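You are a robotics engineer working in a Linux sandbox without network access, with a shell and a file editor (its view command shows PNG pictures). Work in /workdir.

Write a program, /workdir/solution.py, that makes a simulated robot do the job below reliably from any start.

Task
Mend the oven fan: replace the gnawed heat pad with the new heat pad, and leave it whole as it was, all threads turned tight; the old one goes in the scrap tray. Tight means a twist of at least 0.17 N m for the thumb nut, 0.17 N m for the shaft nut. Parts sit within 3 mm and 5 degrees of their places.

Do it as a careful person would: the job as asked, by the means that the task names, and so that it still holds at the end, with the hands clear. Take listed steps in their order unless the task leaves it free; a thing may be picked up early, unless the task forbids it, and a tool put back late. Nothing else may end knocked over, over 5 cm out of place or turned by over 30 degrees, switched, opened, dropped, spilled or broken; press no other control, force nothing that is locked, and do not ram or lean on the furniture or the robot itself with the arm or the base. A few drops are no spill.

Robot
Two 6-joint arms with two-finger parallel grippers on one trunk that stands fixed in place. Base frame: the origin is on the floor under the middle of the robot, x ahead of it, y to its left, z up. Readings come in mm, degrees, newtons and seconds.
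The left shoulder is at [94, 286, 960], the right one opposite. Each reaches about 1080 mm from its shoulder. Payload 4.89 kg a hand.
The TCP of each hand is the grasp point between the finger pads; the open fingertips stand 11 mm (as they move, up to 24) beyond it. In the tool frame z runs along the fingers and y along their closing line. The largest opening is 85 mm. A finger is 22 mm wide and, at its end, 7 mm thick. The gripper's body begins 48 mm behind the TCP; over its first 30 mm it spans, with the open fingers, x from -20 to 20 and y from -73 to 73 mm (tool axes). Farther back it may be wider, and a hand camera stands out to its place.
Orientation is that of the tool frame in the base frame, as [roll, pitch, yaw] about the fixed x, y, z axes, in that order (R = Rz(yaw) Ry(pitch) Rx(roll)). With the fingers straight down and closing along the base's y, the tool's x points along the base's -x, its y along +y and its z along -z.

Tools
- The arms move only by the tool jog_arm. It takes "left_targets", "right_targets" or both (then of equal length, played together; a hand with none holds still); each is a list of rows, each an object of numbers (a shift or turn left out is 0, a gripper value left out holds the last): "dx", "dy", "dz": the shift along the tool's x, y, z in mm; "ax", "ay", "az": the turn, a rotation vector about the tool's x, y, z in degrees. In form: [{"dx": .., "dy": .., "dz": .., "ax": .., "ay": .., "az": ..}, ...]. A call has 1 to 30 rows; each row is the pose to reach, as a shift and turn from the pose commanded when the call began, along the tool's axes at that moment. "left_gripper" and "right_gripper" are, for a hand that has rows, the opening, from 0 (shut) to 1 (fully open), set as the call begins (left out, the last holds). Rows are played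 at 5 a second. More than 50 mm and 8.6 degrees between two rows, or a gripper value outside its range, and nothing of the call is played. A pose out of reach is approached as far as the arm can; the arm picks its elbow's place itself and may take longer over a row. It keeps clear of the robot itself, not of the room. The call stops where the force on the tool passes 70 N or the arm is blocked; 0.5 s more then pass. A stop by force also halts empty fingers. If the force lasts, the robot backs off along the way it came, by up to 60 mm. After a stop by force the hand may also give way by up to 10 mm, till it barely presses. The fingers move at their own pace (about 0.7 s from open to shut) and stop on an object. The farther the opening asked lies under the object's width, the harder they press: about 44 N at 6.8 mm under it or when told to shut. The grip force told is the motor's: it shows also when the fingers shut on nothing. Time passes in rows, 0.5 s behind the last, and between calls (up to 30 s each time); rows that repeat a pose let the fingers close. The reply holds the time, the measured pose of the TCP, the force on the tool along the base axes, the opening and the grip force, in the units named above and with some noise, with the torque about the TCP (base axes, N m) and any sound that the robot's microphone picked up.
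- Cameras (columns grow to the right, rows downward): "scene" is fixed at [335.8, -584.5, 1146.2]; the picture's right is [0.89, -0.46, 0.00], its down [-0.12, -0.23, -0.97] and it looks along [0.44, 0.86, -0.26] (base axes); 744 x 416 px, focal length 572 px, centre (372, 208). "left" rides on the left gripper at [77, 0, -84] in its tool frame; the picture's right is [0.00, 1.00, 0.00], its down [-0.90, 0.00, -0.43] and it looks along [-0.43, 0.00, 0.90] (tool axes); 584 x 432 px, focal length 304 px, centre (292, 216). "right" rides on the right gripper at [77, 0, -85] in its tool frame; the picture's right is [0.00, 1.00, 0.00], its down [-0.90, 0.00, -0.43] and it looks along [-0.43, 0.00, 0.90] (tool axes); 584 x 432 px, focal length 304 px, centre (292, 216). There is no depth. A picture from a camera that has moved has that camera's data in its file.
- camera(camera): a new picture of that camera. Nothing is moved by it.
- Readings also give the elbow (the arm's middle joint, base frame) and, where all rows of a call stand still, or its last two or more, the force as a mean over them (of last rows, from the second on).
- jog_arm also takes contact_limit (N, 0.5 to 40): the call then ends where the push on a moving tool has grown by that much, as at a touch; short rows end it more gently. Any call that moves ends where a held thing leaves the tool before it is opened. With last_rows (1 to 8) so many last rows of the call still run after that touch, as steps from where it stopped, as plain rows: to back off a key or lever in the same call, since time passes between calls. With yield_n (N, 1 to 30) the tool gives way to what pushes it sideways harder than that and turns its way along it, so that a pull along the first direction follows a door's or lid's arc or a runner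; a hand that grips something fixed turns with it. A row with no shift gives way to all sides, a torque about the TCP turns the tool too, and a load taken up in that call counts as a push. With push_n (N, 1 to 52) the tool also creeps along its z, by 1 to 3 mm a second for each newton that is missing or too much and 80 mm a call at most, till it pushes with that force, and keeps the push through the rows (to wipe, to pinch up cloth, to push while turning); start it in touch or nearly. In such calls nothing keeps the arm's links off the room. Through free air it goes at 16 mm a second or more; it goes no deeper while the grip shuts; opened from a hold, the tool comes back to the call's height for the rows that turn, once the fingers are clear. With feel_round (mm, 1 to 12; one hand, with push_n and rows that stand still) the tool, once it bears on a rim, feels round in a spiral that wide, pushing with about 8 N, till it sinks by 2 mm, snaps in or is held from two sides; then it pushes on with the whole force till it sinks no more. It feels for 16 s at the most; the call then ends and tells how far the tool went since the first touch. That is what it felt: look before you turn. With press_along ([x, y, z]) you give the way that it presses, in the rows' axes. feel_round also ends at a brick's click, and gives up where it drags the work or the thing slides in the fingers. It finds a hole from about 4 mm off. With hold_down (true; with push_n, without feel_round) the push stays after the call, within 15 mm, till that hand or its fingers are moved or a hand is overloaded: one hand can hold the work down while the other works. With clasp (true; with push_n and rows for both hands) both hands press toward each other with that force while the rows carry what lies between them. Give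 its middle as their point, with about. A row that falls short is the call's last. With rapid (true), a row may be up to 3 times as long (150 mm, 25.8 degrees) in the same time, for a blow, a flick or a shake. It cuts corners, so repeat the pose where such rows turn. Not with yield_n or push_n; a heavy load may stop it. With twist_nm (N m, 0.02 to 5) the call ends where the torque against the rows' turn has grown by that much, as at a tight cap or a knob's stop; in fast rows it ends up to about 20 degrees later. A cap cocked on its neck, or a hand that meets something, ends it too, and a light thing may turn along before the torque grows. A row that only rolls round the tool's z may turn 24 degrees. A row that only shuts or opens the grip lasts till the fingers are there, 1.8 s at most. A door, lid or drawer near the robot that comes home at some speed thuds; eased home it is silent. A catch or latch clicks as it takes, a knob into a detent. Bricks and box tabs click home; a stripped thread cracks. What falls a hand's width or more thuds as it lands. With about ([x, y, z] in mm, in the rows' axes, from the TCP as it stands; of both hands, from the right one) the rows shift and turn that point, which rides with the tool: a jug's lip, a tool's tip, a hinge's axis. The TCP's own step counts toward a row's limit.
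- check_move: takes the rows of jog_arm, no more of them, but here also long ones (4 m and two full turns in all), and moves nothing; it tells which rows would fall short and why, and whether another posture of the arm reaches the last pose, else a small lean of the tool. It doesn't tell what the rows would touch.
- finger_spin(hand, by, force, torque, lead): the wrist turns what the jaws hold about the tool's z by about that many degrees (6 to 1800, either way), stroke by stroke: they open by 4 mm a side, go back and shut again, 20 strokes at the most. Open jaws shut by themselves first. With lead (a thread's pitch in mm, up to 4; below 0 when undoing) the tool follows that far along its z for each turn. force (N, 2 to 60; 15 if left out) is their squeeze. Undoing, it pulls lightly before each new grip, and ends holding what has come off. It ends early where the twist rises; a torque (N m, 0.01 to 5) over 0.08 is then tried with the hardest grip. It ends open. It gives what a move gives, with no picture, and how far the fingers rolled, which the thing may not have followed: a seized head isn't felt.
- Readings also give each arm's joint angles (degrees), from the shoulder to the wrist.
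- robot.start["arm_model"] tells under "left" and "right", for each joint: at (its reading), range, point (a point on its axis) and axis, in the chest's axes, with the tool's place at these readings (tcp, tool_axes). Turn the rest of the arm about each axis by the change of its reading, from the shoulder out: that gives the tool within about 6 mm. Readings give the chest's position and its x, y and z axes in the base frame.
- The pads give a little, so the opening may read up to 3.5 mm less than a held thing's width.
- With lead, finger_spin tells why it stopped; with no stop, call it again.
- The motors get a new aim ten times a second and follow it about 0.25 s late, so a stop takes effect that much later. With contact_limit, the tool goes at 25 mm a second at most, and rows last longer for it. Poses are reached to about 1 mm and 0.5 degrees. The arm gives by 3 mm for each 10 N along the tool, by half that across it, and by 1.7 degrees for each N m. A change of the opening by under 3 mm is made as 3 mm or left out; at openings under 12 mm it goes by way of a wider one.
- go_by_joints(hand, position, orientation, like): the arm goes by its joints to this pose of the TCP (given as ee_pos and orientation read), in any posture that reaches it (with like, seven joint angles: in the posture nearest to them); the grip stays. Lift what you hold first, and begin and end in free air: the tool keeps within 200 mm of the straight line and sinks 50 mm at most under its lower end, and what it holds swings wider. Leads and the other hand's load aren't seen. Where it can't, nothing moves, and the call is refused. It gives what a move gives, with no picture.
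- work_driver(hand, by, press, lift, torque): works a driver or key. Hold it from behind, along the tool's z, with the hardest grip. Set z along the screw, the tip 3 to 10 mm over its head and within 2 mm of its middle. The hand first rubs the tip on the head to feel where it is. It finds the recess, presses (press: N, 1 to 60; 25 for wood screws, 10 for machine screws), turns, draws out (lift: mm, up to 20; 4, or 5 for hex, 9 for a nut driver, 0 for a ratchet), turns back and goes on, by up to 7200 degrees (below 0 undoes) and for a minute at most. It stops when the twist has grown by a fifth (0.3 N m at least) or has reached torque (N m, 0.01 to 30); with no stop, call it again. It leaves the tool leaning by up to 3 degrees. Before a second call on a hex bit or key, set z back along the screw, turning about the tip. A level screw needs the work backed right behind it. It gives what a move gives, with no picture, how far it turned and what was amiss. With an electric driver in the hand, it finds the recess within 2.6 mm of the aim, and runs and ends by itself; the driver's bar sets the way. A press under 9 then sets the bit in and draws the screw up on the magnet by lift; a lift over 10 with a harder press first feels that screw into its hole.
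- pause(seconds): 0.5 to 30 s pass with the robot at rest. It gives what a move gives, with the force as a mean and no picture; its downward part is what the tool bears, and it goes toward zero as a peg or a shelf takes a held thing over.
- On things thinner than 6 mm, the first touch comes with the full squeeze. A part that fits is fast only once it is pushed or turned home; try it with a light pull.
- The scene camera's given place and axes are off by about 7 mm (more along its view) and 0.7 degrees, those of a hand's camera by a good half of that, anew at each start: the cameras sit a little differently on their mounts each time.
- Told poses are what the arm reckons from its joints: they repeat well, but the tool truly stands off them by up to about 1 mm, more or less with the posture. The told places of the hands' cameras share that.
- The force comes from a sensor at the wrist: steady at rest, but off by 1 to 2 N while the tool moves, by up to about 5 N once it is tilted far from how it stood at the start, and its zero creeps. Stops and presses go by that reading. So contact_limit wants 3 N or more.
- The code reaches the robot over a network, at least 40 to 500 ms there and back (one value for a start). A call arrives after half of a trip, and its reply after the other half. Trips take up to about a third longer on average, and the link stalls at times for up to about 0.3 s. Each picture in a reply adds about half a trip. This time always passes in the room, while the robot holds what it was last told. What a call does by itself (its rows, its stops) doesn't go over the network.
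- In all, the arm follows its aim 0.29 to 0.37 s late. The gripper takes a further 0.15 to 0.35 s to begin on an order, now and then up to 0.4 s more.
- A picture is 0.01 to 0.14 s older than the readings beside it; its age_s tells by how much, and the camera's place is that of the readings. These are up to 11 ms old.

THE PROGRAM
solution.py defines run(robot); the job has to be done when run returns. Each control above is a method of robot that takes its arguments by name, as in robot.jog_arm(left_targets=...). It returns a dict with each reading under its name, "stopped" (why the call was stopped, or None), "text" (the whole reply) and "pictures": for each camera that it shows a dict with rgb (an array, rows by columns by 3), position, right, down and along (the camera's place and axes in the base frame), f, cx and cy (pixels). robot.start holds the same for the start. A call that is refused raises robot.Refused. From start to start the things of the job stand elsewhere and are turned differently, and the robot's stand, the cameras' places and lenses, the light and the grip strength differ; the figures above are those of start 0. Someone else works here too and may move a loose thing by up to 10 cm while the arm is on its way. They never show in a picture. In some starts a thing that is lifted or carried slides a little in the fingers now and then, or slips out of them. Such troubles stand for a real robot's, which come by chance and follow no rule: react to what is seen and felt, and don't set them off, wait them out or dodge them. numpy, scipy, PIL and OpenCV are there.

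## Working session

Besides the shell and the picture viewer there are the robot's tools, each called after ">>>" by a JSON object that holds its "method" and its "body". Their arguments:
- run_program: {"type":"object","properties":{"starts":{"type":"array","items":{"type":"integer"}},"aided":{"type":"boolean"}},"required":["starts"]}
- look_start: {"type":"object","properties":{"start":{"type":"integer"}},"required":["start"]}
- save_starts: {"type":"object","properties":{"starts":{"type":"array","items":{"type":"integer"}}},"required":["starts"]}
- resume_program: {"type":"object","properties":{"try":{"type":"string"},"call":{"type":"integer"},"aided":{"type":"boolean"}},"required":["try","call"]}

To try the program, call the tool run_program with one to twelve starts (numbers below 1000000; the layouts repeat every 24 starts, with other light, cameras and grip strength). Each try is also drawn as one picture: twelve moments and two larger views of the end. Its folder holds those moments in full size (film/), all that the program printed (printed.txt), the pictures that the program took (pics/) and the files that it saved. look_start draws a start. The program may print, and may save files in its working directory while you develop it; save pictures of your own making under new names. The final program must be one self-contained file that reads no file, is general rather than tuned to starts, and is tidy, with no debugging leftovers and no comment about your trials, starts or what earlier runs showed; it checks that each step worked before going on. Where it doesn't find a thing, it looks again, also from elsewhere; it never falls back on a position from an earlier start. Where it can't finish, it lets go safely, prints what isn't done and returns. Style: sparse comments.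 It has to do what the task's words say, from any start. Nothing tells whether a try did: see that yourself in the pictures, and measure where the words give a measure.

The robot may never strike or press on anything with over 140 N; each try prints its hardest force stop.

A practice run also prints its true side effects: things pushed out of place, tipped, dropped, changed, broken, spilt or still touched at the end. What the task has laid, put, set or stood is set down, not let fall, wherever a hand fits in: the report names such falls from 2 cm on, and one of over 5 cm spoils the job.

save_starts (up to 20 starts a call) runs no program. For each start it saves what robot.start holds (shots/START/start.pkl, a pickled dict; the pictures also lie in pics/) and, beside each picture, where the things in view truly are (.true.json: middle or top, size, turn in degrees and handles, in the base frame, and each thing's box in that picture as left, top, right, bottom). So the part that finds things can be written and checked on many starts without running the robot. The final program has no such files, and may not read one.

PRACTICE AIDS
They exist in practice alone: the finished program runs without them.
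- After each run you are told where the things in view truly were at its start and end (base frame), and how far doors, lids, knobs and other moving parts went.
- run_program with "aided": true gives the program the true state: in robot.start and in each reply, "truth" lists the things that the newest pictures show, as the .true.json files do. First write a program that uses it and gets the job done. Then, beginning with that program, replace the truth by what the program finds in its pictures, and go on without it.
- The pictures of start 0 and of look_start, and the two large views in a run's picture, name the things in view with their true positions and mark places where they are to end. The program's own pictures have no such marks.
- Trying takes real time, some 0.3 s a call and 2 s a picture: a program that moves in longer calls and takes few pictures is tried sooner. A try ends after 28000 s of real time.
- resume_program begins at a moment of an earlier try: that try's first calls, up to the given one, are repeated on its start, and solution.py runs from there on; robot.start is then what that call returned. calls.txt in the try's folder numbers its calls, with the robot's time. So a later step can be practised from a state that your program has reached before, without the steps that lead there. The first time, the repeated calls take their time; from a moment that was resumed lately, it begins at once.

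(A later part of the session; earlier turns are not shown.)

```bash
cd /workdir; grep -v locate runs/063_start11/log.txt | cut -c1-220 | tail -75; ls runs/063_start11/pics | tail -3
```

```text
  853.9 #337             >> the left forearm leant on something, up to 72 N | stopped in row 7 (left hand): the arm was blocked; the commanded pose is now the measured one [681.5, 556.8, 870.6] [-0.8, 0.1, 0.4] [-0.04, -
  855.8 #338             >> the left forearm leant on something, up to 20 N [662.3, 559.7, 869.9] [-0.6, 0.3, 0.5] [-0.05, -0.08, 0.04] 85.2
  855.8 #339          identify (view84 view85 view86 view87) clamp plate <668.2 654.8 755.8 y14.2 t180.0> -> True <668.2 654.7 755.8 y-165.8 t180.0> 0.83 alt 0.73/t1 
  855.8 #339      choose_grasp clamp plate None () -> None 
  855.8 #339      drag_clear clamp plate (<668.3 654.7 778.7 y60.0 t180.0> <668.1 654.7 778.7 y120.0 t180.0> <668.3 654.6 778.7 y-30.0 t180.0>)
  870.1 #340           >> the left forearm leant on something, up to 101 N | stopped in row 9 (left hand): the arm was blocked (forearm on something outside); the commanded pos [662.9, 571.8, 870.3] [-1.1, -0.1, 0.0] [0.
  872.0 #341           >> the left forearm leant on something, up to 61 N [663.2, 562.3, 868.7] [-1.2, 0.6, 0.2] [-0.09, -0.15, 0.05] 0.0
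  872.0 #341        search clamp plate
  874.7 #342             >> the left forearm leant on something, up to 49 N | stopped in row 6 (left hand): the arm was blocked (forearm on something outside); the commanded pose [673.3, 569.0, 895.2] [-1.0, 0.2, 0.5] [-
  876.4 #343             >> the left forearm leant on something, up to 34 N [662.3, 560.7, 869.0] [-1.2, 0.2, 0.6] [-0.03, -0.16, 0.05] 85.2
  883.9 #348          identify (view88 view89 view90) clamp plate <668.2 654.7 755.8 y-165.8 t180.0> -> True <668.4 654.9 755.8 y14.2 t180.0> 0.87 alt 0.74/t0 
  905.4 #355             >> the left forearm leant on something, up to 68 N | stopped in row 8 (left hand): the arm was blocked (forearm on something outside); the commanded pose [683.0, 558.9, 870.9] [-0.6, 0.0, 0.1] [-
  907.3 #356             >> the left forearm leant on something, up to 10 N [662.8, 559.6, 870.2] [-0.9, -0.3, 0.4] [0.04, -0.12, 0.05] 85.2
  907.3 #357          identify (view91 view92 view93 view94) clamp plate <668.4 654.9 755.8 y14.2 t180.0> -> True <668.2 654.6 755.8 y14.1 t180.0> 0.84 alt 0.74/t1 
  907.3 #357      choose_grasp clamp plate None () -> None 
  907.3 #357      drag_clear clamp plate (<668.3 654.7 778.7 y60.0 t180.0> <668.1 654.7 778.7 y120.0 t180.0> <668.3 654.6 778.7 y-30.0 t180.0> <668.2 654.7 778.7 y180.0 t180.0>)
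  921.9 #358           >> the left forearm leant on something, up to 71 N | stopped in row 4 (left hand): the arm was blocked (forearm on something outside); the commanded pose [663.7, 560.1, 868.6] [-0.6, 0.2, -0.2] [-0
  922.8 #359        search clamp plate
  925.9 #360             >> the left forearm leant on something, up to 46 N | stopped in row 7 (left hand): the arm was blocked (forearm on something outside); the commanded pose [675.2, 569.2, 903.2] [-1.1, -0.6, -0.1] 
  927.6 #361             >> the left forearm leant on something, up to 23 N [662.7, 560.2, 869.4] [-0.7, -0.1, 0.1] [0.0, -0.09, 0.05] 85.2
  935.1 #366          identify (view95 view96 view97) clamp plate <668.2 654.6 755.8 y14.1 t180.0> -> True <668.2 654.7 755.8 y-165.8 t180.0> 0.86 alt 0.73/t0 
  955.2 #373             >> the left forearm leant on something, up to 61 N | stopped in row 8 (left hand): the arm was blocked (forearm on something outside); the commanded pose [683.7, 570.2, 871.7] [-1.5, -0.1, 0.3] [
  957.2 #374             >> the left forearm leant on something, up to 60 N [662.2, 561.9, 868.1] [-1.4, -0.5, 0.2] [0.08, -0.19, 0.04] 85.2
  957.2 #375          identify (view98 view99 view100 view101) clamp plate <668.2 654.7 755.8 y-165.8 t180.0> -> True <668.3 654.6 755.8 y14.1 t180.0> 0.83 alt 0.73/t1 
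  957.2 #375      choose_grasp clamp plate None () -> None 
  957.2 #375      drag_clear clamp plate (<668.3 654.7 778.7 y60.0 t180.0> <668.1 654.7 778.7 y120.0 t180.0> <668.3 654.6 778.7 y-30.0 t180.0> <668.2 654.7 778.7 y180.0 t180.0> <668.2 654.6 778.7 y15.0 t180.0>)
  970.8 #376           >> the left forearm leant on something, up to 71 N | stopped in row 5 (left hand): the arm was blocked (forearm on something outside); the commanded pose [651.6, 561.1, 868.3] [-1.3, 0.1, 0.5] [-0.
  972.1 #377        search clamp plate
  975.8 #378             >> the left forearm leant on something, up to 49 N | stopped in row 7 (left hand): the arm was blocked (forearm on something outside); the commanded pose [676.7, 557.8, 902.8] [-1.4, -0.1, 0.3] [
  977.5 #379             >> the left forearm leant on something, up to 19 N [662.4, 560.8, 869.5] [-1.3, 0.0, 0.3] [-0.01, -0.17, 0.05] 85.2
  985.0 #384          identify (view102 view103 view104) clamp plate <668.3 654.6 755.8 y14.1 t180.0> -> True <668.4 654.8 755.8 y14.1 t180.0> 0.86 alt 0.73/t0 
 1006.5 #391             >> the left forearm leant on something, up to 63 N | stopped in row 8 (left hand): the arm was blocked (forearm on something outside); the commanded pose [683.5, 558.7, 871.0] [-1.1, 0.1, 0.3] [-
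 1008.4 #392             >> the left forearm leant on something, up to 11 N [662.3, 559.7, 870.1] [-0.8, 0.0, 0.0] [-0.01, -0.11, 0.04] 85.2
 1008.4 #393          identify (view105 view106 view107 view108) clamp plate <668.4 654.8 755.8 y14.1 t180.0> -> True <668.2 654.7 755.8 y14.2 t180.0> 0.81 alt 0.72/t1 
 1008.4 #393      choose_grasp clamp plate None () -> None 
 1008.4 #393      drag_clear clamp plate (<668.3 654.7 778.7 y60.0 t180.0> <668.1 654.7 778.7 y120.0 t180.0> <668.3 654.6 778.7 y-30.0 t180.0> <668.2 654.7 778.7 y180.0 t180.0> <668.2 654.6 778.7 y15.0 t180.0> <615.0 641
 1022.9 #394           >> the left forearm leant on something, up to 72 N | stopped in row 6 (left hand): the arm was blocked (forearm on something outside); the commanded pose [667.9, 560.0, 868.7] [-1.3, 0.2, -0.2] [-0
 1024.4 #395           >> the left forearm leant on something, up to 5 N [662.5, 559.8, 870.4] [-1.0, 0.0, -0.2] [0.0, -0.11, 0.04] 0.0
 1024.4 #395        search clamp plate
 1027.4 #396             >> the left forearm leant on something, up to 58 N | stopped in row 7 (left hand): the arm was blocked (forearm on something outside); the commanded pose [675.6, 569.0, 903.2] [-1.8, 0.1, 0.1] [-
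 1029.2 #397             >> the left forearm leant on something, up to 27 N [662.7, 560.9, 868.5] [-1.4, -0.1, 0.3] [0.0, -0.19, 0.05] 84.8
 1036.6 #402          identify (view109 view110 view111) clamp plate <668.2 654.7 755.8 y14.2 t180.0> -> True <668.2 654.8 755.8 y-165.8 t180.0> 0.88 alt 0.74/t0 
 1057.4 #409             >> the left forearm leant on something, up to 56 N | stopped in row 8 (left hand): the arm was blocked (forearm on something outside); the commanded pose [682.7, 558.8, 870.4] [-1.6, 0.0, -0.1] [
 1059.3 #410             >> the left forearm leant on something, up to 17 N [662.7, 559.7, 870.0] [-1.3, -0.1, -0.1] [0.0, -0.17, 0.06] 84.8
 1059.3 #411          identify (view112 view113 view114 view115) clamp plate <668.2 654.8 755.8 y-165.8 t180.0> -> True <668.3 654.8 755.8 y-165.9 t180.0> 0.83 alt 0.73/t1 
 1059.3 #411      choose_grasp clamp plate None () -> None 
 1059.3 #411      drag_clear clamp plate (<668.3 654.7 778.7 y60.0 t180.0> <668.1 654.7 778.7 y120.0 t180.0> <668.3 654.6 778.7 y-30.0 t180.0> <668.2 654.7 778.7 y180.0 t180.0> <668.2 654.6 778.7 y15.0 t180.0> <615.0 641
 1071.3 #412           >> the left forearm leant on something, up to 23 N | stopped in row 4 (left hand): the arm was blocked (forearm on something outside); the commanded pose [653.6, 572.4, 870.2] [-1.6, -0.2, 0.5] [0.
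 1072.3 #413           >> the left forearm leant on something, up to 13 N [662.9, 561.0, 869.6] [-1.3, 0.0, -0.5] [-0.03, -0.18, 0.05] 0.0
 1072.3 #413        search clamp plate
 1075.1 #414             >> the left forearm leant on something, up to 48 N | stopped in row 6 (left hand): the arm was blocked (forearm on something outside); the commanded pose [675.1, 569.8, 901.1] [-1.6, -0.5, -0.5] 
 1076.8 #415             >> the left forearm leant on something, up to 26 N [661.9, 561.0, 868.7] [-1.5, -0.5, -0.2] [0.05, -0.2, 0.06] 85.2
 1084.2 #420          identify (view116 view117 view118) clamp plate <668.3 654.8 755.8 y-165.9 t180.0> -> True <668.3 654.7 755.8 y14.2 t180.0> 0.87 alt 0.74/t0 
 1105.2 #427             >> the left forearm leant on something, up to 70 N | stopped in row 8 (left hand): the arm was blocked; the commanded pose is now the measured one [681.7, 558.1, 871.3] [-1.3, 0.1, -0.4] [-0.03, 
 1107.1 #428             >> the left forearm leant on something, up to 13 N [662.9, 559.7, 870.1] [-1.6, 0.1, 0.0] [-0.02, -0.23, 0.05] 85.2
 1107.1 #429          identify (view119 view120 view121 view122) clamp plate <668.3 654.7 755.8 y14.2 t180.0> -> True <668.3 654.7 755.8 y14.1 t180.0> 0.83 alt 0.72/t0 
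 1107.1 #429      choose_grasp clamp plate None () -> None 
 1107.1 #429      search clamp plate
 1118.7 #430           >> the left forearm leant on something, up to 52 N | stopped in row 7 (left hand): the arm was blocked (forearm on something outside); the commanded pose [676.1, 569.5, 903.3] [-1.6, -0.2, 0.1] [0.
 1120.4 #431           >> the left forearm leant on something, up to 20 N [662.3, 560.6, 869.2] [-1.4, -0.1, -0.2] [0.0, -0.19, 0.05] 85.2
 1127.9 #436        identify (view123 view124 view125) clamp plate <668.3 654.7 755.8 y14.1 t180.0> -> True <668.2 654.8 755.8 y14.1 t180.0> 0.86 alt 0.73/t0 
 1148.5 #443           >> the left forearm leant on something, up to 60 N | stopped in row 8 (left hand): the arm was blocked (forearm on something outside); the commanded pose [682.2, 558.0, 870.5] [-1.4, 0.2, -0.4] [-0
 1150.4 #444           >> the left forearm leant on something, up to 14 N [662.5, 559.2, 870.5] [-1.2, 0.6, -0.4] [-0.1, -0.17, 0.05] 85.2
 1150.4 #445        identify (view126 view127 view128 view129) clamp plate <668.2 654.8 755.8 y14.1 t180.0> -> True <668.3 654.6 755.8 y-165.8 t180.0> 0.83 alt 0.72/t0 
 1150.4 #445      choose_grasp clamp plate None () -> None 
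 1150.4 #445      search clamp plate
 1162.4 #446           >> the left forearm leant on something, up to 58 N | stopped in row 6 (left hand): the arm was blocked; the commanded pose is now the measured one [674.9, 557.5, 901.2] [-1.7, 0.3, -0.1] [-0.06, -0
 1171.6 #452        identify (view130 view131 view132) clamp plate <668.3 654.6 755.8 y-165.8 t180.0> -> True <668.3 654.6 755.8 y14.1 t180.0> 0.86 alt 0.73/t0 
 1192.0 #459           >> the left forearm leant on something, up to 58 N | stopped in row 8 (left hand): the arm was blocked (forearm on something outside); the commanded pose [682.3, 558.8, 871.0] [-1.5, 0.4, -0.3] [-0
 1193.9 #460           >> the left forearm leant on something, up to 9 N [663.1, 559.2, 870.1] [-1.3, 0.3, 0.2] [-0.06, -0.19, 0.04] 85.2
 1193.9 #461        identify (view133 view134 view135 view136) clamp plate <668.3 654.6 755.8 y14.1 t180.0> -> True <668.3 654.6 755.8 y-165.8 t180.0> 0.83 alt 0.73/t1 
 1193.9 #461    pick RAISED Unfinished('the clamp plate lies where the hand does not fit')
 1193.9 #461  remove RAISED Unfinished('the clamp plate lies where the hand does not fit')
 1193.9 #461  withdraw
 1208.0 #464  cpu 334
512_left.png
515_left.json
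515_left.png
```

```bash
cd /workdir && grep -v locate runs/063_start11/log.txt | cut -c1-220 | grep -n -A32 "INJECT clamp" | head -70; grep -c leant runs/063_start*/log.txt; sed -n 1,165p src/d_arm.py
```

```text
87:  576.7 #237        INJECT clamp plate <790.3 200.6 895.5 y90.1 t0.1>
88-  579.5 #239        release
89-  580.9 #240      set_down RAISED Slipped('the clamp plate slipped out of the fingers')
90-  580.9 #240    park RAISED Slipped('the clamp plate slipped out of the fingers')
91-  580.9 #240  remove RAISED Slipped('the clamp plate slipped out of the fingers')
92-  580.9 #240  search clamp plate
93-  593.0 #246    identify (view48 view49 view50) thumb nut-52 <786.8 105.8 740.0 y121.2 t0.0> 0.80 -> True <787.4 81.2 740.0 y121.2 t0.0> 1.10 alt 0.85/t32 T[727.0, 375.0, 747.0] y84.0 t0 z[740.0, 754.0] T[788.0, 80.0, 74
94-  593.0 #246    identify (view48 view49 view50) clamp plate <755.9 138.7 869.5 y90.6 t0.0> -> True <741.1 161.7 773.6 y-100.8 t156.7> 0.94 alt 0.83/t24 T[741.0, 164.0, 766.0] y-104.0 t157 z[728.0, 805.0]
95-  624.0 #254    identify (view51 view52 view53 view54) clamp plate <741.1 161.7 773.6 y-100.8 t156.7> -> True <740.9 161.7 773.3 y-101.1 t156.9> 0.91 alt 0.79/t23 T[741.0, 164.0, 766.0] y-104.0 t157 z[728.0, 805.0]
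96-  624.0 #254  remove clamp plate
97-  624.0 #254    pick clamp plate None
98-  624.0 #254      choose_grasp clamp plate None () -> <-16.2 -0.0 -8.8 y0.0 t15.0> w56/76 
99-  647.1 #262      take clamp plate <741.1 161.9 773.3 y-101.1 t156.9> 56 -> None [ -18.7    -0.31   -4.81   -0.34 -165.08   -0.1 ] w56.0 T[741.0, 164.0, 767.0] y-105.0 t157 z[728.0, 805.0]
100-  648.9 #263    park clamp plate
101-  648.9 #263      choose_spot clamp plate () -> <712.2 562.6 813.9 y-40.8 t90.4> 
102-  648.9 #263      set_down <712.2 562.6 813.9 y-40.8 t90.4>
103-  648.9 #263        carry 94 high 31 rows, swing -87 -16
104-  648.9 #263        carry 94 high 31 rows, swing -87 -16
105-  659.9 #266        check_hold -> True [ -17.39    0.29   -5.15   -0.45 -165.18    0.35] <712.1 563.2 849.9 y-40.4 t90.5> T[707.0, 568.0, 850.0] y-35.0 t90 z[776.0, 924.0]
106-  663.9 #268        release
107-  666.8 #270        search clamp plate
108-  680.7 #276          identify (view60 view61 view62) clamp plate <712.0 562.5 813.9 y-40.9 t0.0> -> True <668.4 654.9 755.8 y14.2 t180.0> 0.84 alt 0.71/t1 
109-  702.1 #283             >> the left forearm leant on something, up to 63 N | stopped in row 8 (left hand): the arm was blocked (forearm on something outside); the commanded pose [682.3, 558.8, 871.4] [-0.5, 0.2, 0.3] [-
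110-  704.0 #284             >> the left forearm leant on something, up to 7 N [663.2, 560.4, 870.2] [-0.8, -0.4, 0.1] [0.05, -0.1, 0.03] 85.2
111-  704.0 #285          identify (view63 view64 view65 view66) clamp plate <668.4 654.9 755.8 y14.2 t180.0> -> True <668.3 654.7 755.8 y14.2 t180.0> 0.82 alt 0.73/t1 
112-  704.0 #285  remove clamp plate
113-  704.0 #285    pick clamp plate None
114-  704.0 #285      choose_grasp clamp plate None () -> None 
115-  704.0 #285      drag_clear clamp plate ()
116-  718.6 #286           >> the left forearm leant on something, up to 98 N | stopped in row 5 (left hand): the arm was blocked (forearm on something outside); the commanded pose [663.2, 559.7, 869.3] [-1.1, -0.2, 0.9] [0.
117-  720.1 #287        search clamp plate
118-  723.1 #288             >> the left forearm leant on something, up to 45 N | stopped in row 7 (left hand): the arm was blocked (forearm on something outside); the commanded pose [675.8, 569.0, 903.0] [-1.2, -0.2, 0.8] [
119-  724.9 #289             >> the left forearm leant on something, up to 24 N [662.1, 561.1, 868.9] [-1.1, -0.3, 0.7] [0.03, -0.14, 0.05] 85.2
runs/063_start1/log.txt:0
runs/063_start11/log.txt:54
runs/063_start13/log.txt:0
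runs/063_start15/log.txt:0
runs/063_start17/log.txt:1
runs/063_start19/log.txt:0
runs/063_start21/log.txt:0
runs/063_start23/log.txt:0
runs/063_start3/log.txt:0
runs/063_start5/log.txt:0
runs/063_start7/log.txt:0
runs/063_start9/log.txt:1


# The arm

ROW_KEYS = ('dx', 'dy', 'dz', 'ax', 'ay', 'az')
MAX_SWING = 166.0
MAX_STRETCH = 811.0
SHOULDER, WRIST_LINK, HAND = 134.0, 100.0, 242.0


class Arm:
    def __init__(self, robot, hand):
        self.robot, self.hand = robot, hand
        self.side = 1 if hand == 'left' else -1
        start = robot.start
        self.base = start['chest position'] + np.array(start['arm_model'][hand]['point'][0]) @ start['chest axes']
        self.mount = np.eye(4)
        self.read(start)
        self.home = self.aim = self.tool

    def read(self, reply):
        roll, pitch, yaw = reply[f'{self.hand}_orientation']
        self.tool = frame(*reply[f'{self.hand}_ee_pos'], yaw, pitch, roll)
        self.force = np.array(reply[f'{self.hand}_ft_force'])
        self.moment = reply[f'{self.hand}_moment'][2]
        self.width = reply[f'{self.hand}_width']
        self.stopped = reply['stopped'] or ('out of reach' if 'out of reach' in reply['text'] else '')

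    @property
    def downward(self):
        return (-UP @ self.aim[:3, :3]).tolist()

    def look(self):
        picture = self.robot.camera(camera=self.hand)['pictures'][self.hand]
        return View(picture, self.tool, self.width, self.mount)

    def bearing(self, pose):
        """The heading of upper arm and forearm when the wrist is over this place."""
        x, y, _ = pose[:3, 3] - self.base
        return np.degrees(np.arctan2(y, x) + self.side * np.arcsin(SHOULDER / max(np.hypot(x, y), SHOULDER)))

    def wrist(self, tool):
        """The forearm's end, and the two directions by which the wrist leads from there to the hand."""
        middle = backed(tool, HAND)
        heading = np.radians(self.bearing(middle))
        across = np.array([-np.sin(heading), np.cos(heading), 0])
        link = np.cross(tool[:3, 2], across)
        link /= norm(link)
        return middle[:3, 3] - WRIST_LINK * link + self.side * SHOULDER * across, -self.side * across, link

    def swing(self, tool):
        """The angle of the last joint."""
        x, y, _ = -self.wrist(tool)[2] @ tool[:3, :3]
        return np.degrees(np.arctan2(y, x))

    def swung(self, tool, swing):
        return tool @ frame(yaw=self.swing(tool) - swing)

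    def slid(self, tool, by):
        """The pose shifted, with the last joint at rest."""
        return self.swung(shifted(tool, by), self.swing(tool))

    def stretch(self, tool):
        """The span of upper arm and forearm that the pose needs."""
        return norm(self.wrist(tool)[0] - self.base)

    def balls(self, tool, width):
        """The hand and the forearm as balls."""
        end, across, _ = self.wrist(tool)
        elbow = (end + self.base) / 2 + UP * np.sqrt(max(408 ** 2 - norm(end - self.base) ** 2 / 4, 0))
        points = np.vstack([end + np.outer((65, SHOULDER), across), np.linspace(end, elbow, 7)[:5]])
        return np.vstack([placed(tool, hand_balls(round(width))), np.c_[points, np.full(len(points), 60)]])

    def within_reach(self, tool, headroom=0.0, about=0.0):
        """The pose, leaned outward about a point on the tool's axis if the arm is too short for it."""
        axis = -frame(yaw=self.bearing(tool))[:3, 1]
        for lean in np.arange(0, 41, 0.5):
            leaned = turned(tool, lean * axis, backed(tool, -about)[:3, 3])
            if self.stretch(raised(leaned, headroom)) < MAX_STRETCH:
                break
        return leaned

    def jog(self, steps, width=None, **options):
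        options[f'{self.hand}_targets'] = [dict(zip(ROW_KEYS, map(float, step))) for step in steps]
        if width is not None:
            options[f'{self.hand}_gripper'] = float(np.clip(width / FULL_OPENING, 0, 1))
        self.read(self.robot.jog_arm(**options))
        # Rows count from the commanded pose. It is followed here, and corrected by the readings after free moves.
        self.aim = self.aim @ twist(steps[-1])
        error = step_between(self.aim, self.tool)
        if 'push_n' not in options and norm(error) > 12:
            self.stopped = self.stopped or 'off its course'
        if self.stopped or 'push_n' in options or (norm(self.force) < 2.5 and norm(error[:3]) > 3.2):
            self.aim = self.tool
        elif norm(self.force) < 3.5 and norm(steps[-1][:3]) > 15:
            self.aim = self.aim @ twist(0.3 * error)

    def grip(self, width):
        self.jog([np.zeros(6)], width)

    def path(self, start, goal, step):
        """Poses along a straight line, with the last joint turning the way that its range allows."""
        shift, lean = goal[:3, 3] - start[:3, 3], turn_between(start[:3, 2], goal[:3, 2])
        first, turn = self.swing(start), self.swing(goal) - self.swing(start)

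        def pose_at(share):
            return self.swung(shifted(turned(start, share * lean, start[:3, 3]), share * shift), first + share * turn)

        count = int(max(norm(shift) / step, np.hypot(turn, norm(lean)) / 12)) + 1
        while True:
            poses = [pose_at(share) for share in np.linspace(0, 1, count + 1)]
            widest = max(norm(step_between(a, b)[3:]) for a, b in zip(poses, poses[1:]))
            if widest < 7.8:
                return poses[1:]
            count = int(count * widest / 7.8) + 1

    def follow(self, poses, width=None, **options):
        """Returns whether the last pose was reached without a stop."""
        while poses:
            steps = [step_between(self.aim, pose) for pose in poses[:30]]
            if norm(steps[0][3:]) > 8.4:
                poses = self.path(self.aim, poses[0], 30) + poses[1:]
                continue
            count = next((i for i, step in enumerate(steps) if norm(step[3:]) > 165), len(steps))
            self.jog(steps[:count], width, **options)
            if self.stopped:
                return False
            poses = poses[count:]
        return True

    def move(self, goal, width=None, step=30.0, **options):
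        return self.follow(self.path(self.aim, goal, step), width, **options)

    def rise(self, by, step=20.0, **options):
        return self.move(self.within_reach(raised(self.aim, by)), step=step, **options)

    def back_off(self, by, step=20.0, **options):
        return self.move(self.within_reach(backed(self.aim, by)), step=step, **options)

    def feel_to(self, goal, force, slow, back=UP):
        """Go to the goal from behind, slowly at the end, till something is touched. Returns the way left."""
        before = shifted(goal, back * np.clip((self.aim - goal)[:3, 3] @ back, 0, slow))
        self.follow(self.path(self.aim, before, 5) + self.path(before, goal, 1.8), contact_limit=force)
        return (self.tool - goal)[:3, 3] @ back

    def roll(self, angle, rise, pace=23, **options):
        """Turn about the tool's axis, anticlockwise from above, while rising."""
        count = int(abs(angle) / pace) + 1
        self.jog(np.linspace(0, (0, 0, -rise, 0, 0, -angle), count + 1)[1:], **options)

    def hop_to(self, goal, lift=13.0):
        """Lift, turn about the tool's axis and come down at the goal."""
        angle = self.swing(goal) - self.swing(self.aim)
        shift, up = np.r_[step_between(self.aim, goal)[:3], 0, 0, 0], np.array([0, 0, -lift, 0, 0, 0])
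        end = shift + (0, 0, 0, 0, 0, -angle)
        self.jog([up, *np.linspace(shift + up, end + up, int(abs(angle) / 23) + 2), end + up, end + up / 2, end])
        if self.stopped:
            raise Unfinished(f'the hand was stopped while changing its grip ({self.stopped})')
        if abs(step_between(self.aim, goal)).max() > 0.5:
            self.move(goal)
```

View /workdir/runs/063_start11/film.png

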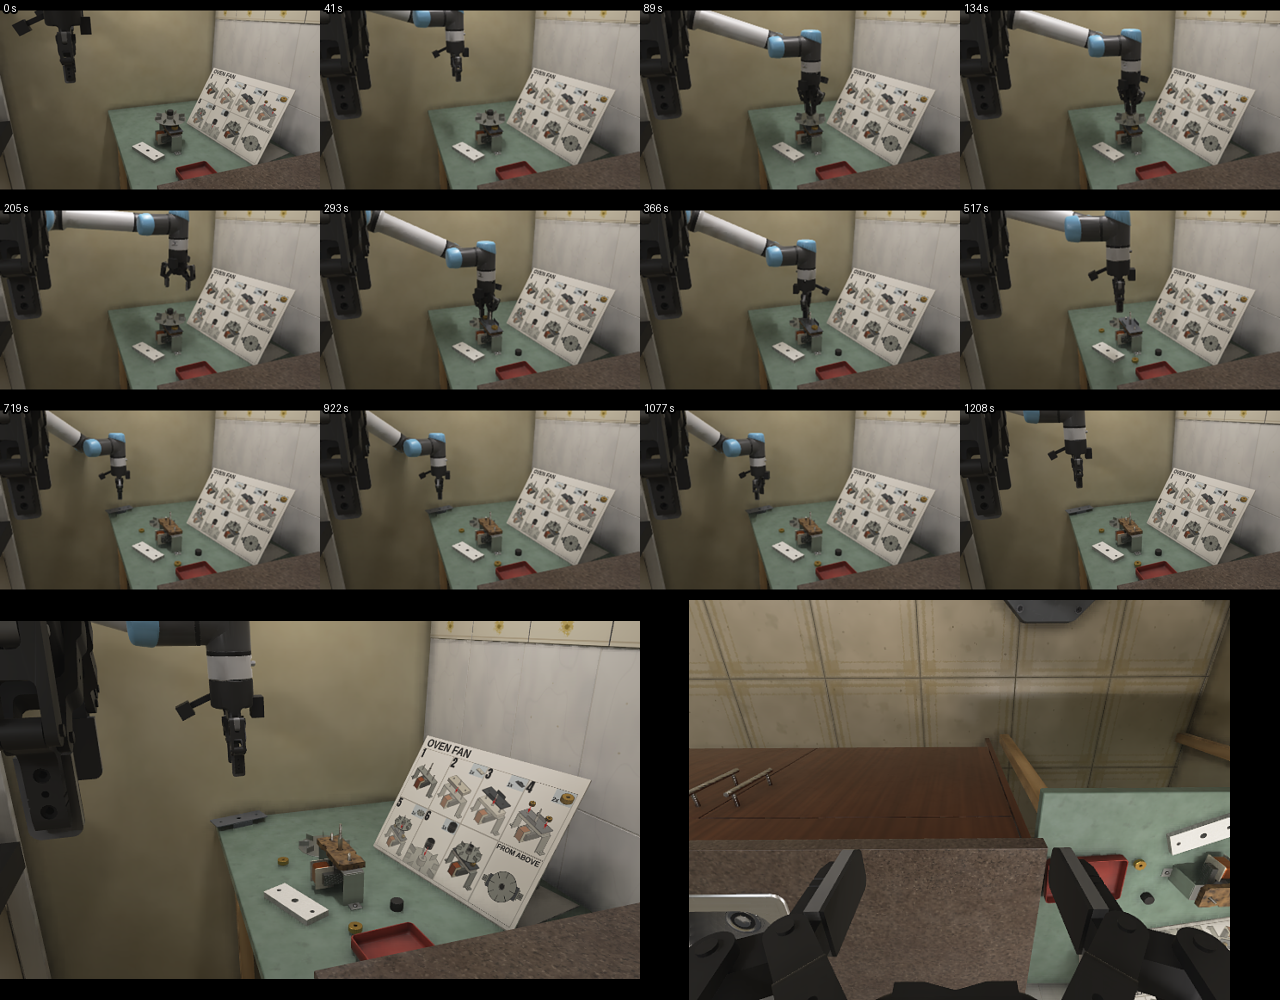

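```bash
cd /workdir && grep -n "PLAN_\|^CELL" src/*.py | head; cat t36.py t37.py; grep leant runs/063_start17/log.txt runs/063_start9/log.txt | cut -c1-260; python - <<'E'
import cv2
a=cv2.imread('runs/063_start11/free.png'); print(a.shape)
cv2.imwrite('m.png',cv2.resize(a,None,fx=2,fy=2,interpolation=0))
E
```

```text
src/c_vision.py:4:CELL = 2.5
src/c_vision.py:5:PLAN_CORNER, PLAN_SIZE = np.array([350.0, -800.0]), (380, 640)
src/c_vision.py:9:    return (np.asarray(points)[..., :2] - PLAN_CORNER) / CELL
src/c_vision.py:53:    return [((r, c), PLAN_CORNER + CELL * np.array([c, r])) for r, c in zip(rows[best], columns[best])]
src/c_vision.py:126:        cells = np.array([[CELL, 0, PLAN_CORNER[0]], [0, CELL, PLAN_CORNER[1]], [0, 0, z], [0, 0, 1]])
src/c_vision.py:131:        return cv2.warpPerspective(image * self.clear, self.cells_to_pixels(z), PLAN_SIZE,
src/d_scene.py:9:        self.bare = np.zeros(PLAN_SIZE[::-1], bool)
src/d_scene.py:108:        self.outline = PLAN_CORNER + CELL * np.argwhere(abs(self.inland - 20) < CELL)[::4, ::-1]
import sys,json
sys.argv=sys.argv[:1]
from t9 import *
from PIL import Image
def picview(run,n,sh,width=85):
    p=glob.glob(f'/workdir/runs/{run}/pics/{n:03d}_*.json'); p=[q for q in p if 'true' not in q][0]
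    pic=json.load(open(p)); pic['rgb']=np.array(Image.open(p.replace('.json','.png')).convert('RGB'))
    ref=mkview(sh[20]); rel=inverse(ref.told)@ref.tool
    told=np.eye(4); told[:3]=np.array([pic[k] for k in('right','down','along','position')]).T
    return View(pic,told@rel,width,sh[20]['mount'])
def show(p): return None if p is None else (p[:3,3].round(),round(yaw_of(p)),round(tilt_of(p)))
if __name__=='__main__':
    sh=load('059_start480047/'); sc=scene_at(sh,38,1); b=sc.bench
    sc.shaft_nut.pose=frame(928,147,b); sc.thumb_nuts[0].pose=frame(868,140,b); sc.thumb_nuts[1].pose=frame(778,394,b)
    sc.old_pad.pose=frame(868,150,b+100,90)
    for p in sc.parts: p.fitted=False; print(p.name,show(p.pose))
    V=[picview('058_start480047',n,sh) for n in (258,260,262)]
    for v in V: sc.chart(v)
    sc.recheck(V,sc.old_pad)
    for p in sc.parts: print(p.name,show(p.pose))
    sc.shaft_nut.pose=frame(928,147,b); print(sc.identify(V,sc.shaft_nut,sc.shaft_nut.pose),show(sc.shaft_nut.pose),sorted([round(r,2) for r,_ in sc.found])[-4:])
    sheet([draw(v,[(sc.shaft_nut.shape,sc.shaft_nut.pose)],1) for v in V],3)
import sys,json
sys.argv=sys.argv[:1]
from t36 import *
exec(open('/workdir/src/e_job.py').read())
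def mkjob(run,start,i):
    sh=load(run+'/'); sc=scene_at(sh,i,1)
    class R: pass
    R.start=pickle.load(open(f'/workdir/shots/{start%24}/start.pkl','rb'))
    job=Job(R); job.scene=sc; job.arm=job.arms[int(sc.fan[1,3]<0)]
    for p in sc.parts: p.fitted=False
    return sh,sc,job
if __name__=='__main__':
    sh,sc,job=mkjob('059_start480039',480039,38); b=sc.bench; arm=job.arm
    sc.thumb_nuts[0].pose=frame(818,91,b); sc.thumb_nuts[1].pose=frame(908,329,b); sc.plate.pose=frame(669,261,b,-90); sc.impeller.pose=frame(742,427,b)
    pad=sc.old_pad; pad.pose=frame(1029,38,b,-110); sc.tray.pose=frame(915,-24,b,-58)
    for n in (260,262,264,268,270,272,275,279,291,293,297,302,304,307,317,319,323,328,330,333): sc.chart(picview('058_start480039',n,sh))
    for p in sc.parts: print(p.name,show(p.pose))
    t0=time.time(); g=job.choose_grasp(pad,None,[]); print(g,time.time()-t0)
    shut=Grasp(None,0,0); res=[]
    for cost,tool in pad.presses():
        tool=arm.within_reach(tool,40,fingertip(0))
        res.append((round(cost+job.strain(tool,shut,pad),1),round(lean_of(tool)),round(arm.swing(tool)),round(job.clearance(tool,shut,pad),1),round(arm.stretch(tool)),round(job.wall_gap(tool)),tool[:3,3].round()))
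    for r in sorted(res,key=lambda r:r[0])[:8]: print(r)
    print('vertical stretch',arm.stretch(pointing_down(1029,38,b+27)))
    im=np.dstack([sc.bare*120+sc.top*100,(sc.inland>0)*200,sc.taken(0)*255]).astype('uint8'); cv2.imwrite('m.png',cv2.resize(im,None,fx=2,fy=2,interpolation=0)); print(im.shape,PLAN_CORNER,CELL)
    tool=min((arm.within_reach(t,40,fingertip(0)) for c,t in pad.presses()),key=lambda t:job.strain(t,shut,pad))
    balls=np.vstack([arm.balls(tool,0)-np.r_[by*tool[:3,2],0] for by in (0,20,45,75)])
    lee=sc.leeway(balls[:,:3]); banks=0.45*(balls[:,2]-b)+0.9*np.maximum(lee,-130)-balls[:,3]/2; g=sc.gaps(balls,pad)
    print(banks.min(),balls[banks.argmin()],lee[banks.argmin()],g.min(),balls[g.argmin()])
    c=to_cells(np.array([[1029,38,0],[915,-24,0],[818,247,0]]))
    im=cv2.resize(im,None,fx=2,fy=2,interpolation=0)
    for p in c: cv2.circle(im,tuple((p*2).astype(int)),4,(255,255,255),-1)
    cv2.imwrite('m.png',im[450:1200,150:760])
    res=[]
    for cost,tool in pad.presses():
        l0=lean_of(tool); d=tool[:3,2]
        tool=arm.within_reach(tool,40,fingertip(0))
        if l0>1:
            balls=np.vstack([arm.balls(tool,0)-np.r_[by*tool[:3,2],0] for by in (0,20,45,75)]); g=sc.gaps(balls,pad)
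            res.append((round(cost+job.strain(tool,shut,pad),1),round(lean_of(tool)),d.round(2),round(arm.swing(tool)),round(job.clearance(tool,shut,pad),1),round(arm.stretch(tool)),tool[:3,3].round(),balls[g.argmin()].round(),round(g.min())))
    for r in sorted(res,key=lambda r:r[0])[:8]: print(*r)
    for r in sorted(res,key=lambda r:-r[4])[:8]: print(*r)
runs/063_start17/log.txt: 1346.2 #493         >> the left forearm leant on something, up to 13 N [886.3, 465.2, 816.5] [3.9, -1.5, 2.5] [0.47, 0.36, -0.35] 24.8
runs/063_start9/log.txt:  738.6 #281           >> the left forearm leant on something, up to 13 N [787.8, 671.5, 869.6] [0.0, 1.6, 2.7] [-0.63, 0.38, -0.11] 56.1
(640, 380, 3)
```

View /workdir/m.png

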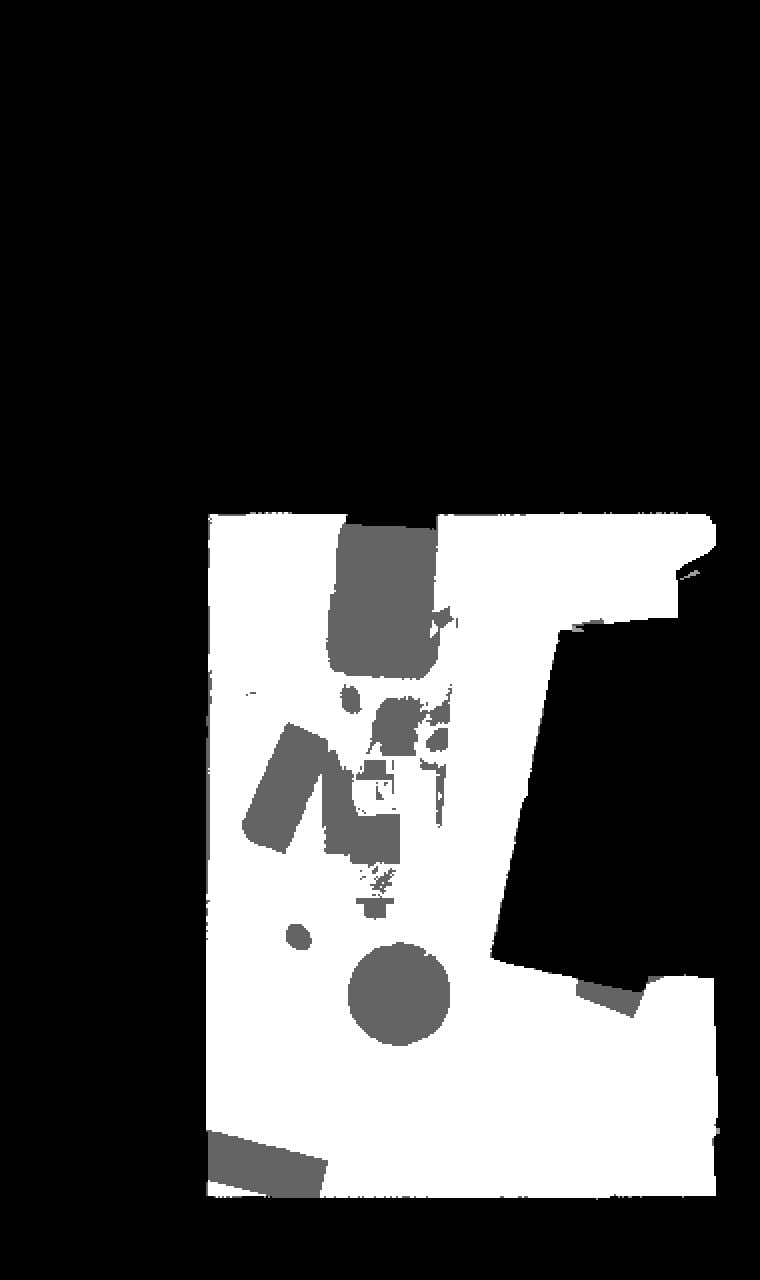

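```bash
cd /workdir && cat src/b_parts.py; cat src/x_flip.py; grep -h -A6 "set_down <.* t\(8[0-9]\|9[0-9]\|7[0-9]\|1[0-9][0-9]\)\.[0-9]>" runs/0[3-6]*/log.txt | grep -i "identify.*clamp" | cut -c1-200 | head -30
```

```text
# The hand

FULL_OPENING = 85.0
MAX_LEAN = 76.0
PALM = np.array(list(product((-20, 20), (-30, 30), (-48, -78))))


def fingertip(width):
    """How far the fingertips stand beyond the TCP."""
    return np.sqrt(57.15 ** 2 - (width / 2 - 5.3) ** 2) - 32.6


def finger_hulls(width):
    inner, tip = width / 2, fingertip(width)
    pads = [(11, inner + y, tip + z) for y in (0, 8) for z in (0, -38)]
    backs = [(9, inner + 7, tip - 3), (9, inner + 13, tip - 6), (13, inner + 7, tip - 42), (13, inner + 20, tip - 42)]
    links = [(19, inner + 1, tip - 42), (14, inner + 20, tip - 38), (14, inner + 36, tip - 54),
             (20, 0, -72), (20, 73, -70)]
    return [np.array([(sx * x, sy * y, z) for x, y, z in corners for sx in (-1, 1)])
            for corners in (pads, backs, links) for sy in (-1, 1)]


@cache
def hand_balls(width):
    """The fingers, the body, the camera and the wrist as balls (x, y, z, radius) in the tool's frame."""
    points = np.vstack([np.linspace(a, b, 5) for hull in finger_hulls(width) for a, b in combinations(hull, 2)])
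    points = points[np.unique((points / (7, 7, 11)).round(), axis=0, return_index=True)[1]]
    points = np.vstack([points, *finger_hulls(width)])
    return np.vstack([dots(points),
                      [(x, y, -54, 6) for x in (-14, 14) for y in np.linspace(-67, 67, 11)],
                      [(x, y, -78, 14) for x in (50, 70, 90) for y in (-16, 0, 16)],
                      np.c_[at_height(circle(34)[::8], -92), np.full(12, 14)],
                      [(0, 0, -135, 52), (0, 0, -185, 55), (0, 0, -242, 62)]])


def dots(points):
    return np.c_[points, np.zeros(len(points))]


def placed(pose, balls):
    return np.c_[apply(pose, balls[:, :3]), balls[:, 3]]


def underside(balls):
    return (balls[:, 2] - balls[:, 3]).min()


def attitude(shape, tool, width):
    """How a shape can be stood at height 0 by a tool at this pose in its frame: as upright as the hand allows."""
    hand, turn = placed(tool, hand_balls(round(width))), turn_between(tool[:3, 2], -UP)
    for share in np.linspace(0, 1, int(norm(turn) / 4) + 2):
        pose = shape.standing(twist(np.r_[0, 0, 0, share * turn]), 0)
        if lean_of(pose @ tool) < MAX_LEAN and underside(placed(pose, hand)) > 1.2:
            return pose
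    return None


@dataclass
class Grasp:
    tool: np.ndarray                # in the part's frame
    width: float
    opening: float
    lined_up: np.ndarray = None     # the same, once a part pinched askew has swung into line


# The parts, each with its origin in the middle of its underside

STUD = 52.0
STUD_TOP, SHAFT_TOP = 99.0, 140.0
PITCH, THREAD = 1.0, 6.0


def bores(middle, outer, z):
    return [(circle(outer, -STUD), z), (circle(middle), z), (circle(outer, STUD), z)]


PAD = Shape([(rectangle(135.8, 53.9), 0, 12.8)], bores(6.9, 4.45, 12.8))
PLATE = Shape([(rectangle(147.6, 55.8), 0, 2.8)] + [(rectangle(55.6, 1.8, y=y), 2.8, 15.8) for y in (-27, 27)],
              bores(6.55, 4.25, 2.8) + bores(6.55, 4.25, 0))
THUMB_NUT = Shape([(circle(12.3), 4.3, 13.5), (circle(7), 0, 4.3)], [(circle(3.6), 13.6), (circle(3.6), 0)])
IMPELLER = Shape([(circle(63.6), 0, 1.2), (circle(13.3), 1.2, 18)]
                 + [(rectangle(25, 1, x=50.6, yaw=a), 1.2, 14.6) for a in range(0, 360, 45)],
                 [(circle(3.6), 18)])
SHAFT_NUT = Shape([(circle(12.7), 0.5, 17.2)])
TRAY = Shape([(rectangle(178, 118), 0, 25)])
TRAY_WALLS = Shape([(rectangle(178, 118), 0, 3)] + [(rectangle(178, 4, y=y), 0, 25) for y in (-57, 57)]
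                   + [(rectangle(4, 118, x=x), 0, 25) for x in (-87, 87)])
ROTOR = IMPELLER.under(SHAFT_NUT, z=18)
CLAMP = PLATE.under(THUMB_NUT, -STUD, 3).under(THUMB_NUT, STUD, 3)
COIL = Shape([(rectangle(34, 32, y=45), 0, 58)])
BRACKET = Shape([(rectangle(162, 44), 65, 69.5), (rectangle(58, 60), 0, 46), (rectangle(30, 30), 46, 65),
                 (circle(3.5), 69.5, SHAFT_TOP), *COIL.prisms]
                + [prism for side in (-1, 1) for prism in ((circle(3, side * STUD), 69.5, STUD_TOP),
                                                           (rectangle(6, 44, x=side * 78), 0, 65),
                                                           (rectangle(18, 22, x=side * 89), 0, 8))])

# Bounds on log(G/R), log(G/B) and log brightness, all taken relative to the bench top.
COLOURS = {
    'bench': ((-0.055, -0.07, -1.3), (0.1, 0.12, 0.3)),
    'white': ((-0.22, -0.3, 0.1), (0.05, 0.03, 2)),
    'light': ((-0.2, -0.25, -0.45), (-0.06, 0.04, 2)),
    'grey': ((-0.2, -0.25, -1.1), (-0.06, 0.0, 0.4)),
    'black': ((-0.25, -0.2, -3), (-0.06, 0.08, -0.42)),
    'brass': ((-0.55, 0.36, -1.5), (-0.15, 1.2, 2)),
    'brown': ((-0.5, 0.03, -1.6), (-0.17, 0.38, 0.1)),
    'red': ((-1.5, -0.2, -2), (-0.55, 0.2, 0.3)),
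}
METALS = ('light', 'grey', 'brass')

# How far a fit may shift a shape along, and turn it about, three level axes.
ROUND = (30, 30, 0, 0, 0, 0)
FLAT = (30, 30, 0, 0, 0, 30)
LEVEL = (30, 30, 30, 0, 0, 30)
FREE = (30, 30, 30, 30, 30, 30)


@dataclass(eq=False)
class Part:
    name: str
    shape: Shape
    colour: str
    period: float           # its symmetry about the upright; 0 if it is round
    width: float = 0.0      # where it is gripped
    grip: float = 0.0       # height of the fingertips over its underside
    offset: float = 0.0     # its seat along the bracket,
    level: float = 0.0      # and over the bench
    pose: np.ndarray = None
    fitted: bool = True
    felt: tuple = (0, 0)    # how far its pin is felt to stand from where it is seen

    @property
    def is_nut(self):
        return self.period == 0

    @property
    def is_slab(self):
        return self.period == 180

    @property
    def slack(self):
        return ROUND if self.is_nut else FLAT

    @property
    def guide(self):
        """Height of the pin that it goes over."""
        return STUD_TOP if self.offset else SHAFT_TOP

    @property
    def room(self):
        """Discs (x, radius) that it needs on the bench, fingers included."""
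        return {0: [(0, 40)], 45: [(0, 78)], 180: [(-48, 48), (0, 58), (48, 48)]}[self.period]

    def pinches(self):
        """Where the fingertips can close on it, as (cost, tool pose without their length, width)."""
        offsets = {PAD: (0, -22, 22, -44, 44), PLATE: (0, -20, 20), IMPELLER: (0,)}.get(self.shape, (0, -4, 4, -8, 8))
        leans = range(-30, 31, 15) if self.shape is IMPELLER else range(-165, 166, 15)
        _, low, high = self.shape.prisms[0]
        flank = np.linspace(low * UP, high * UP, 30)
        for x, lean, higher, depth in product(offsets, leans, (0, 4, -4), (5, 1.5)):
            pinch = pointing_down(x, 0, self.grip + 5 + higher, lean=lean) @ frame(z=depth)
            cost = 8 * any((x, lean, higher, depth - 5)) + abs(x) / 10 + abs(higher) / 3 + (5 - depth) / 2
            across, _, along = apply(inverse(pinch), flank).T
            covered = (high - low) * np.mean((abs(across) < 10) & (along < -1))
            if not self.is_nut or covered > 2.5:
                yield cost + self.is_nut * (4 * max(0, 5 - covered) + abs(x)), pinch, self.width
        if self.is_slab:
            thickness = self.shape.corners[:, 2].max()
            for x, lean, roll in product(offsets, (0, -20, 20, -40, 40), (-90, 90)):
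                edge = frame(x, 0, thickness / 2, roll=roll) @ frame(z=6 - self.width / 2, pitch=lean)
                yield 8 + abs(x) / 10 + abs(lean) / 10, edge @ frame(z=8), thickness

    def presses(self):
        """Where the shut fingertips can bear on it, as (cost, tool pose). Leaning, they reach past its middle."""
        spread = ([0], (0, -4, 4), range(-60, 61, 10)) if self.is_nut else ((0, -30, 30, -55, 55), [0], [0])
        for along, aside, lean, yaw in product(*spread, range(0, 360, 15)):
            x, y, z = apply(self.pose, self.shape.middle + (along, 0, 0))
            top = apply(self.pose, self.shape.corners)[:, 2].max() if self.is_nut else z
            edge = frame(x, y, top, yaw) @ frame(aside, -5 * np.sign(lean), pitch=180, roll=lean)
            yield abs(along) / 8 + abs(aside) / 2 + abs(lean) / 6, edge @ frame(0, -7 * np.sign(lean), -fingertip(0))

    @cached_property
    def grasps(self):
        """(Cost, grasp) pairs. Those from which it can't be stood upright cost more."""
        grasps = []
        for cost, pinch, width in self.pinches():
            tool = backed(pinch, fingertip(width))
            stood = attitude(self.shape, tool, width)
            if stood is not None and apply(inverse(tool), self.shape.corners)[:, 2].min() > -32:
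                cost += 0.6 * tilt_of(stood) + lean_of(stood @ tool) / 10
                for yaw in np.arange(0, 360, self.period or 15) + 22.5 * (self.shape is IMPELLER):
                    grasps += [(cost + extra, Grasp(frame(yaw=yaw) @ tool, width, width + play))
                               for extra, play in ((0, 20 if self.is_slab else 15), (4, 9))]
        return grasps + (list(rim_grasps()) if self.shape is IMPELLER else [])


def rim_grasps():
    """Grasps for an overturned impeller: one finger slants in under its rim, between two blades."""
    for yaw, skew, side in product(np.arange(22.5, 360, 45), (0, 18, 36), (0, 180)):
        rim = frame(yaw=yaw) @ frame(63.6, 0, 0.6, pitch=-90)
        tip = frame(0, 0, 13 - fingertip(1), 90 + side)
        yield 40 + skew / 3, Grasp(rim @ frame(pitch=skew) @ frame(x=-skew / 4) @ tip, 1, 22, rim @ tip)

# ---- experiment: turn the impeller over with the rim pinch, then recover it ----
def _steps(self):
    scene = self.scene
    def flip():
        arm = self.arm; part = scene.impeller
        # lift it by the hub, hold it on edge, tip it over
        self.fetch(part)
        spot = self.choose_spot(part, [])
        tool = self.tool_for(raised(spot, 135), 0)
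        tool = arm.swung(tool, 0)
        self.travel(tool)
        centre = self.load_at(arm.tool)[:3, 3]
        axis = frame(yaw=arm.bearing(tool))[:3, 1]
        arm.move(turned(tool, -98 * axis, centre + 9 * UP), step=10)
        _log('tipped', _fmt(self.load_at(arm.tool)), arm.stopped)
        self.release()
        arm.back_off(40)
        arm.move(raised(tool, 120))
        self.search(part)
    rem = lambda p: partial(self.persist, self.remove, p)
    return [('survey', self.survey), ('nut', rem(scene.shaft_nut)), ('flip', flip), ('imp', rem(scene.impeller))]
Job.steps = _steps
  680.7 #276          identify (view60 view61 view62) clamp plate <712.0 562.5 813.9 y-40.9 t0.0> -> True <668.4 654.9 755.8 y14.2 t180.0> 0.84 alt 0.71/t1 
```

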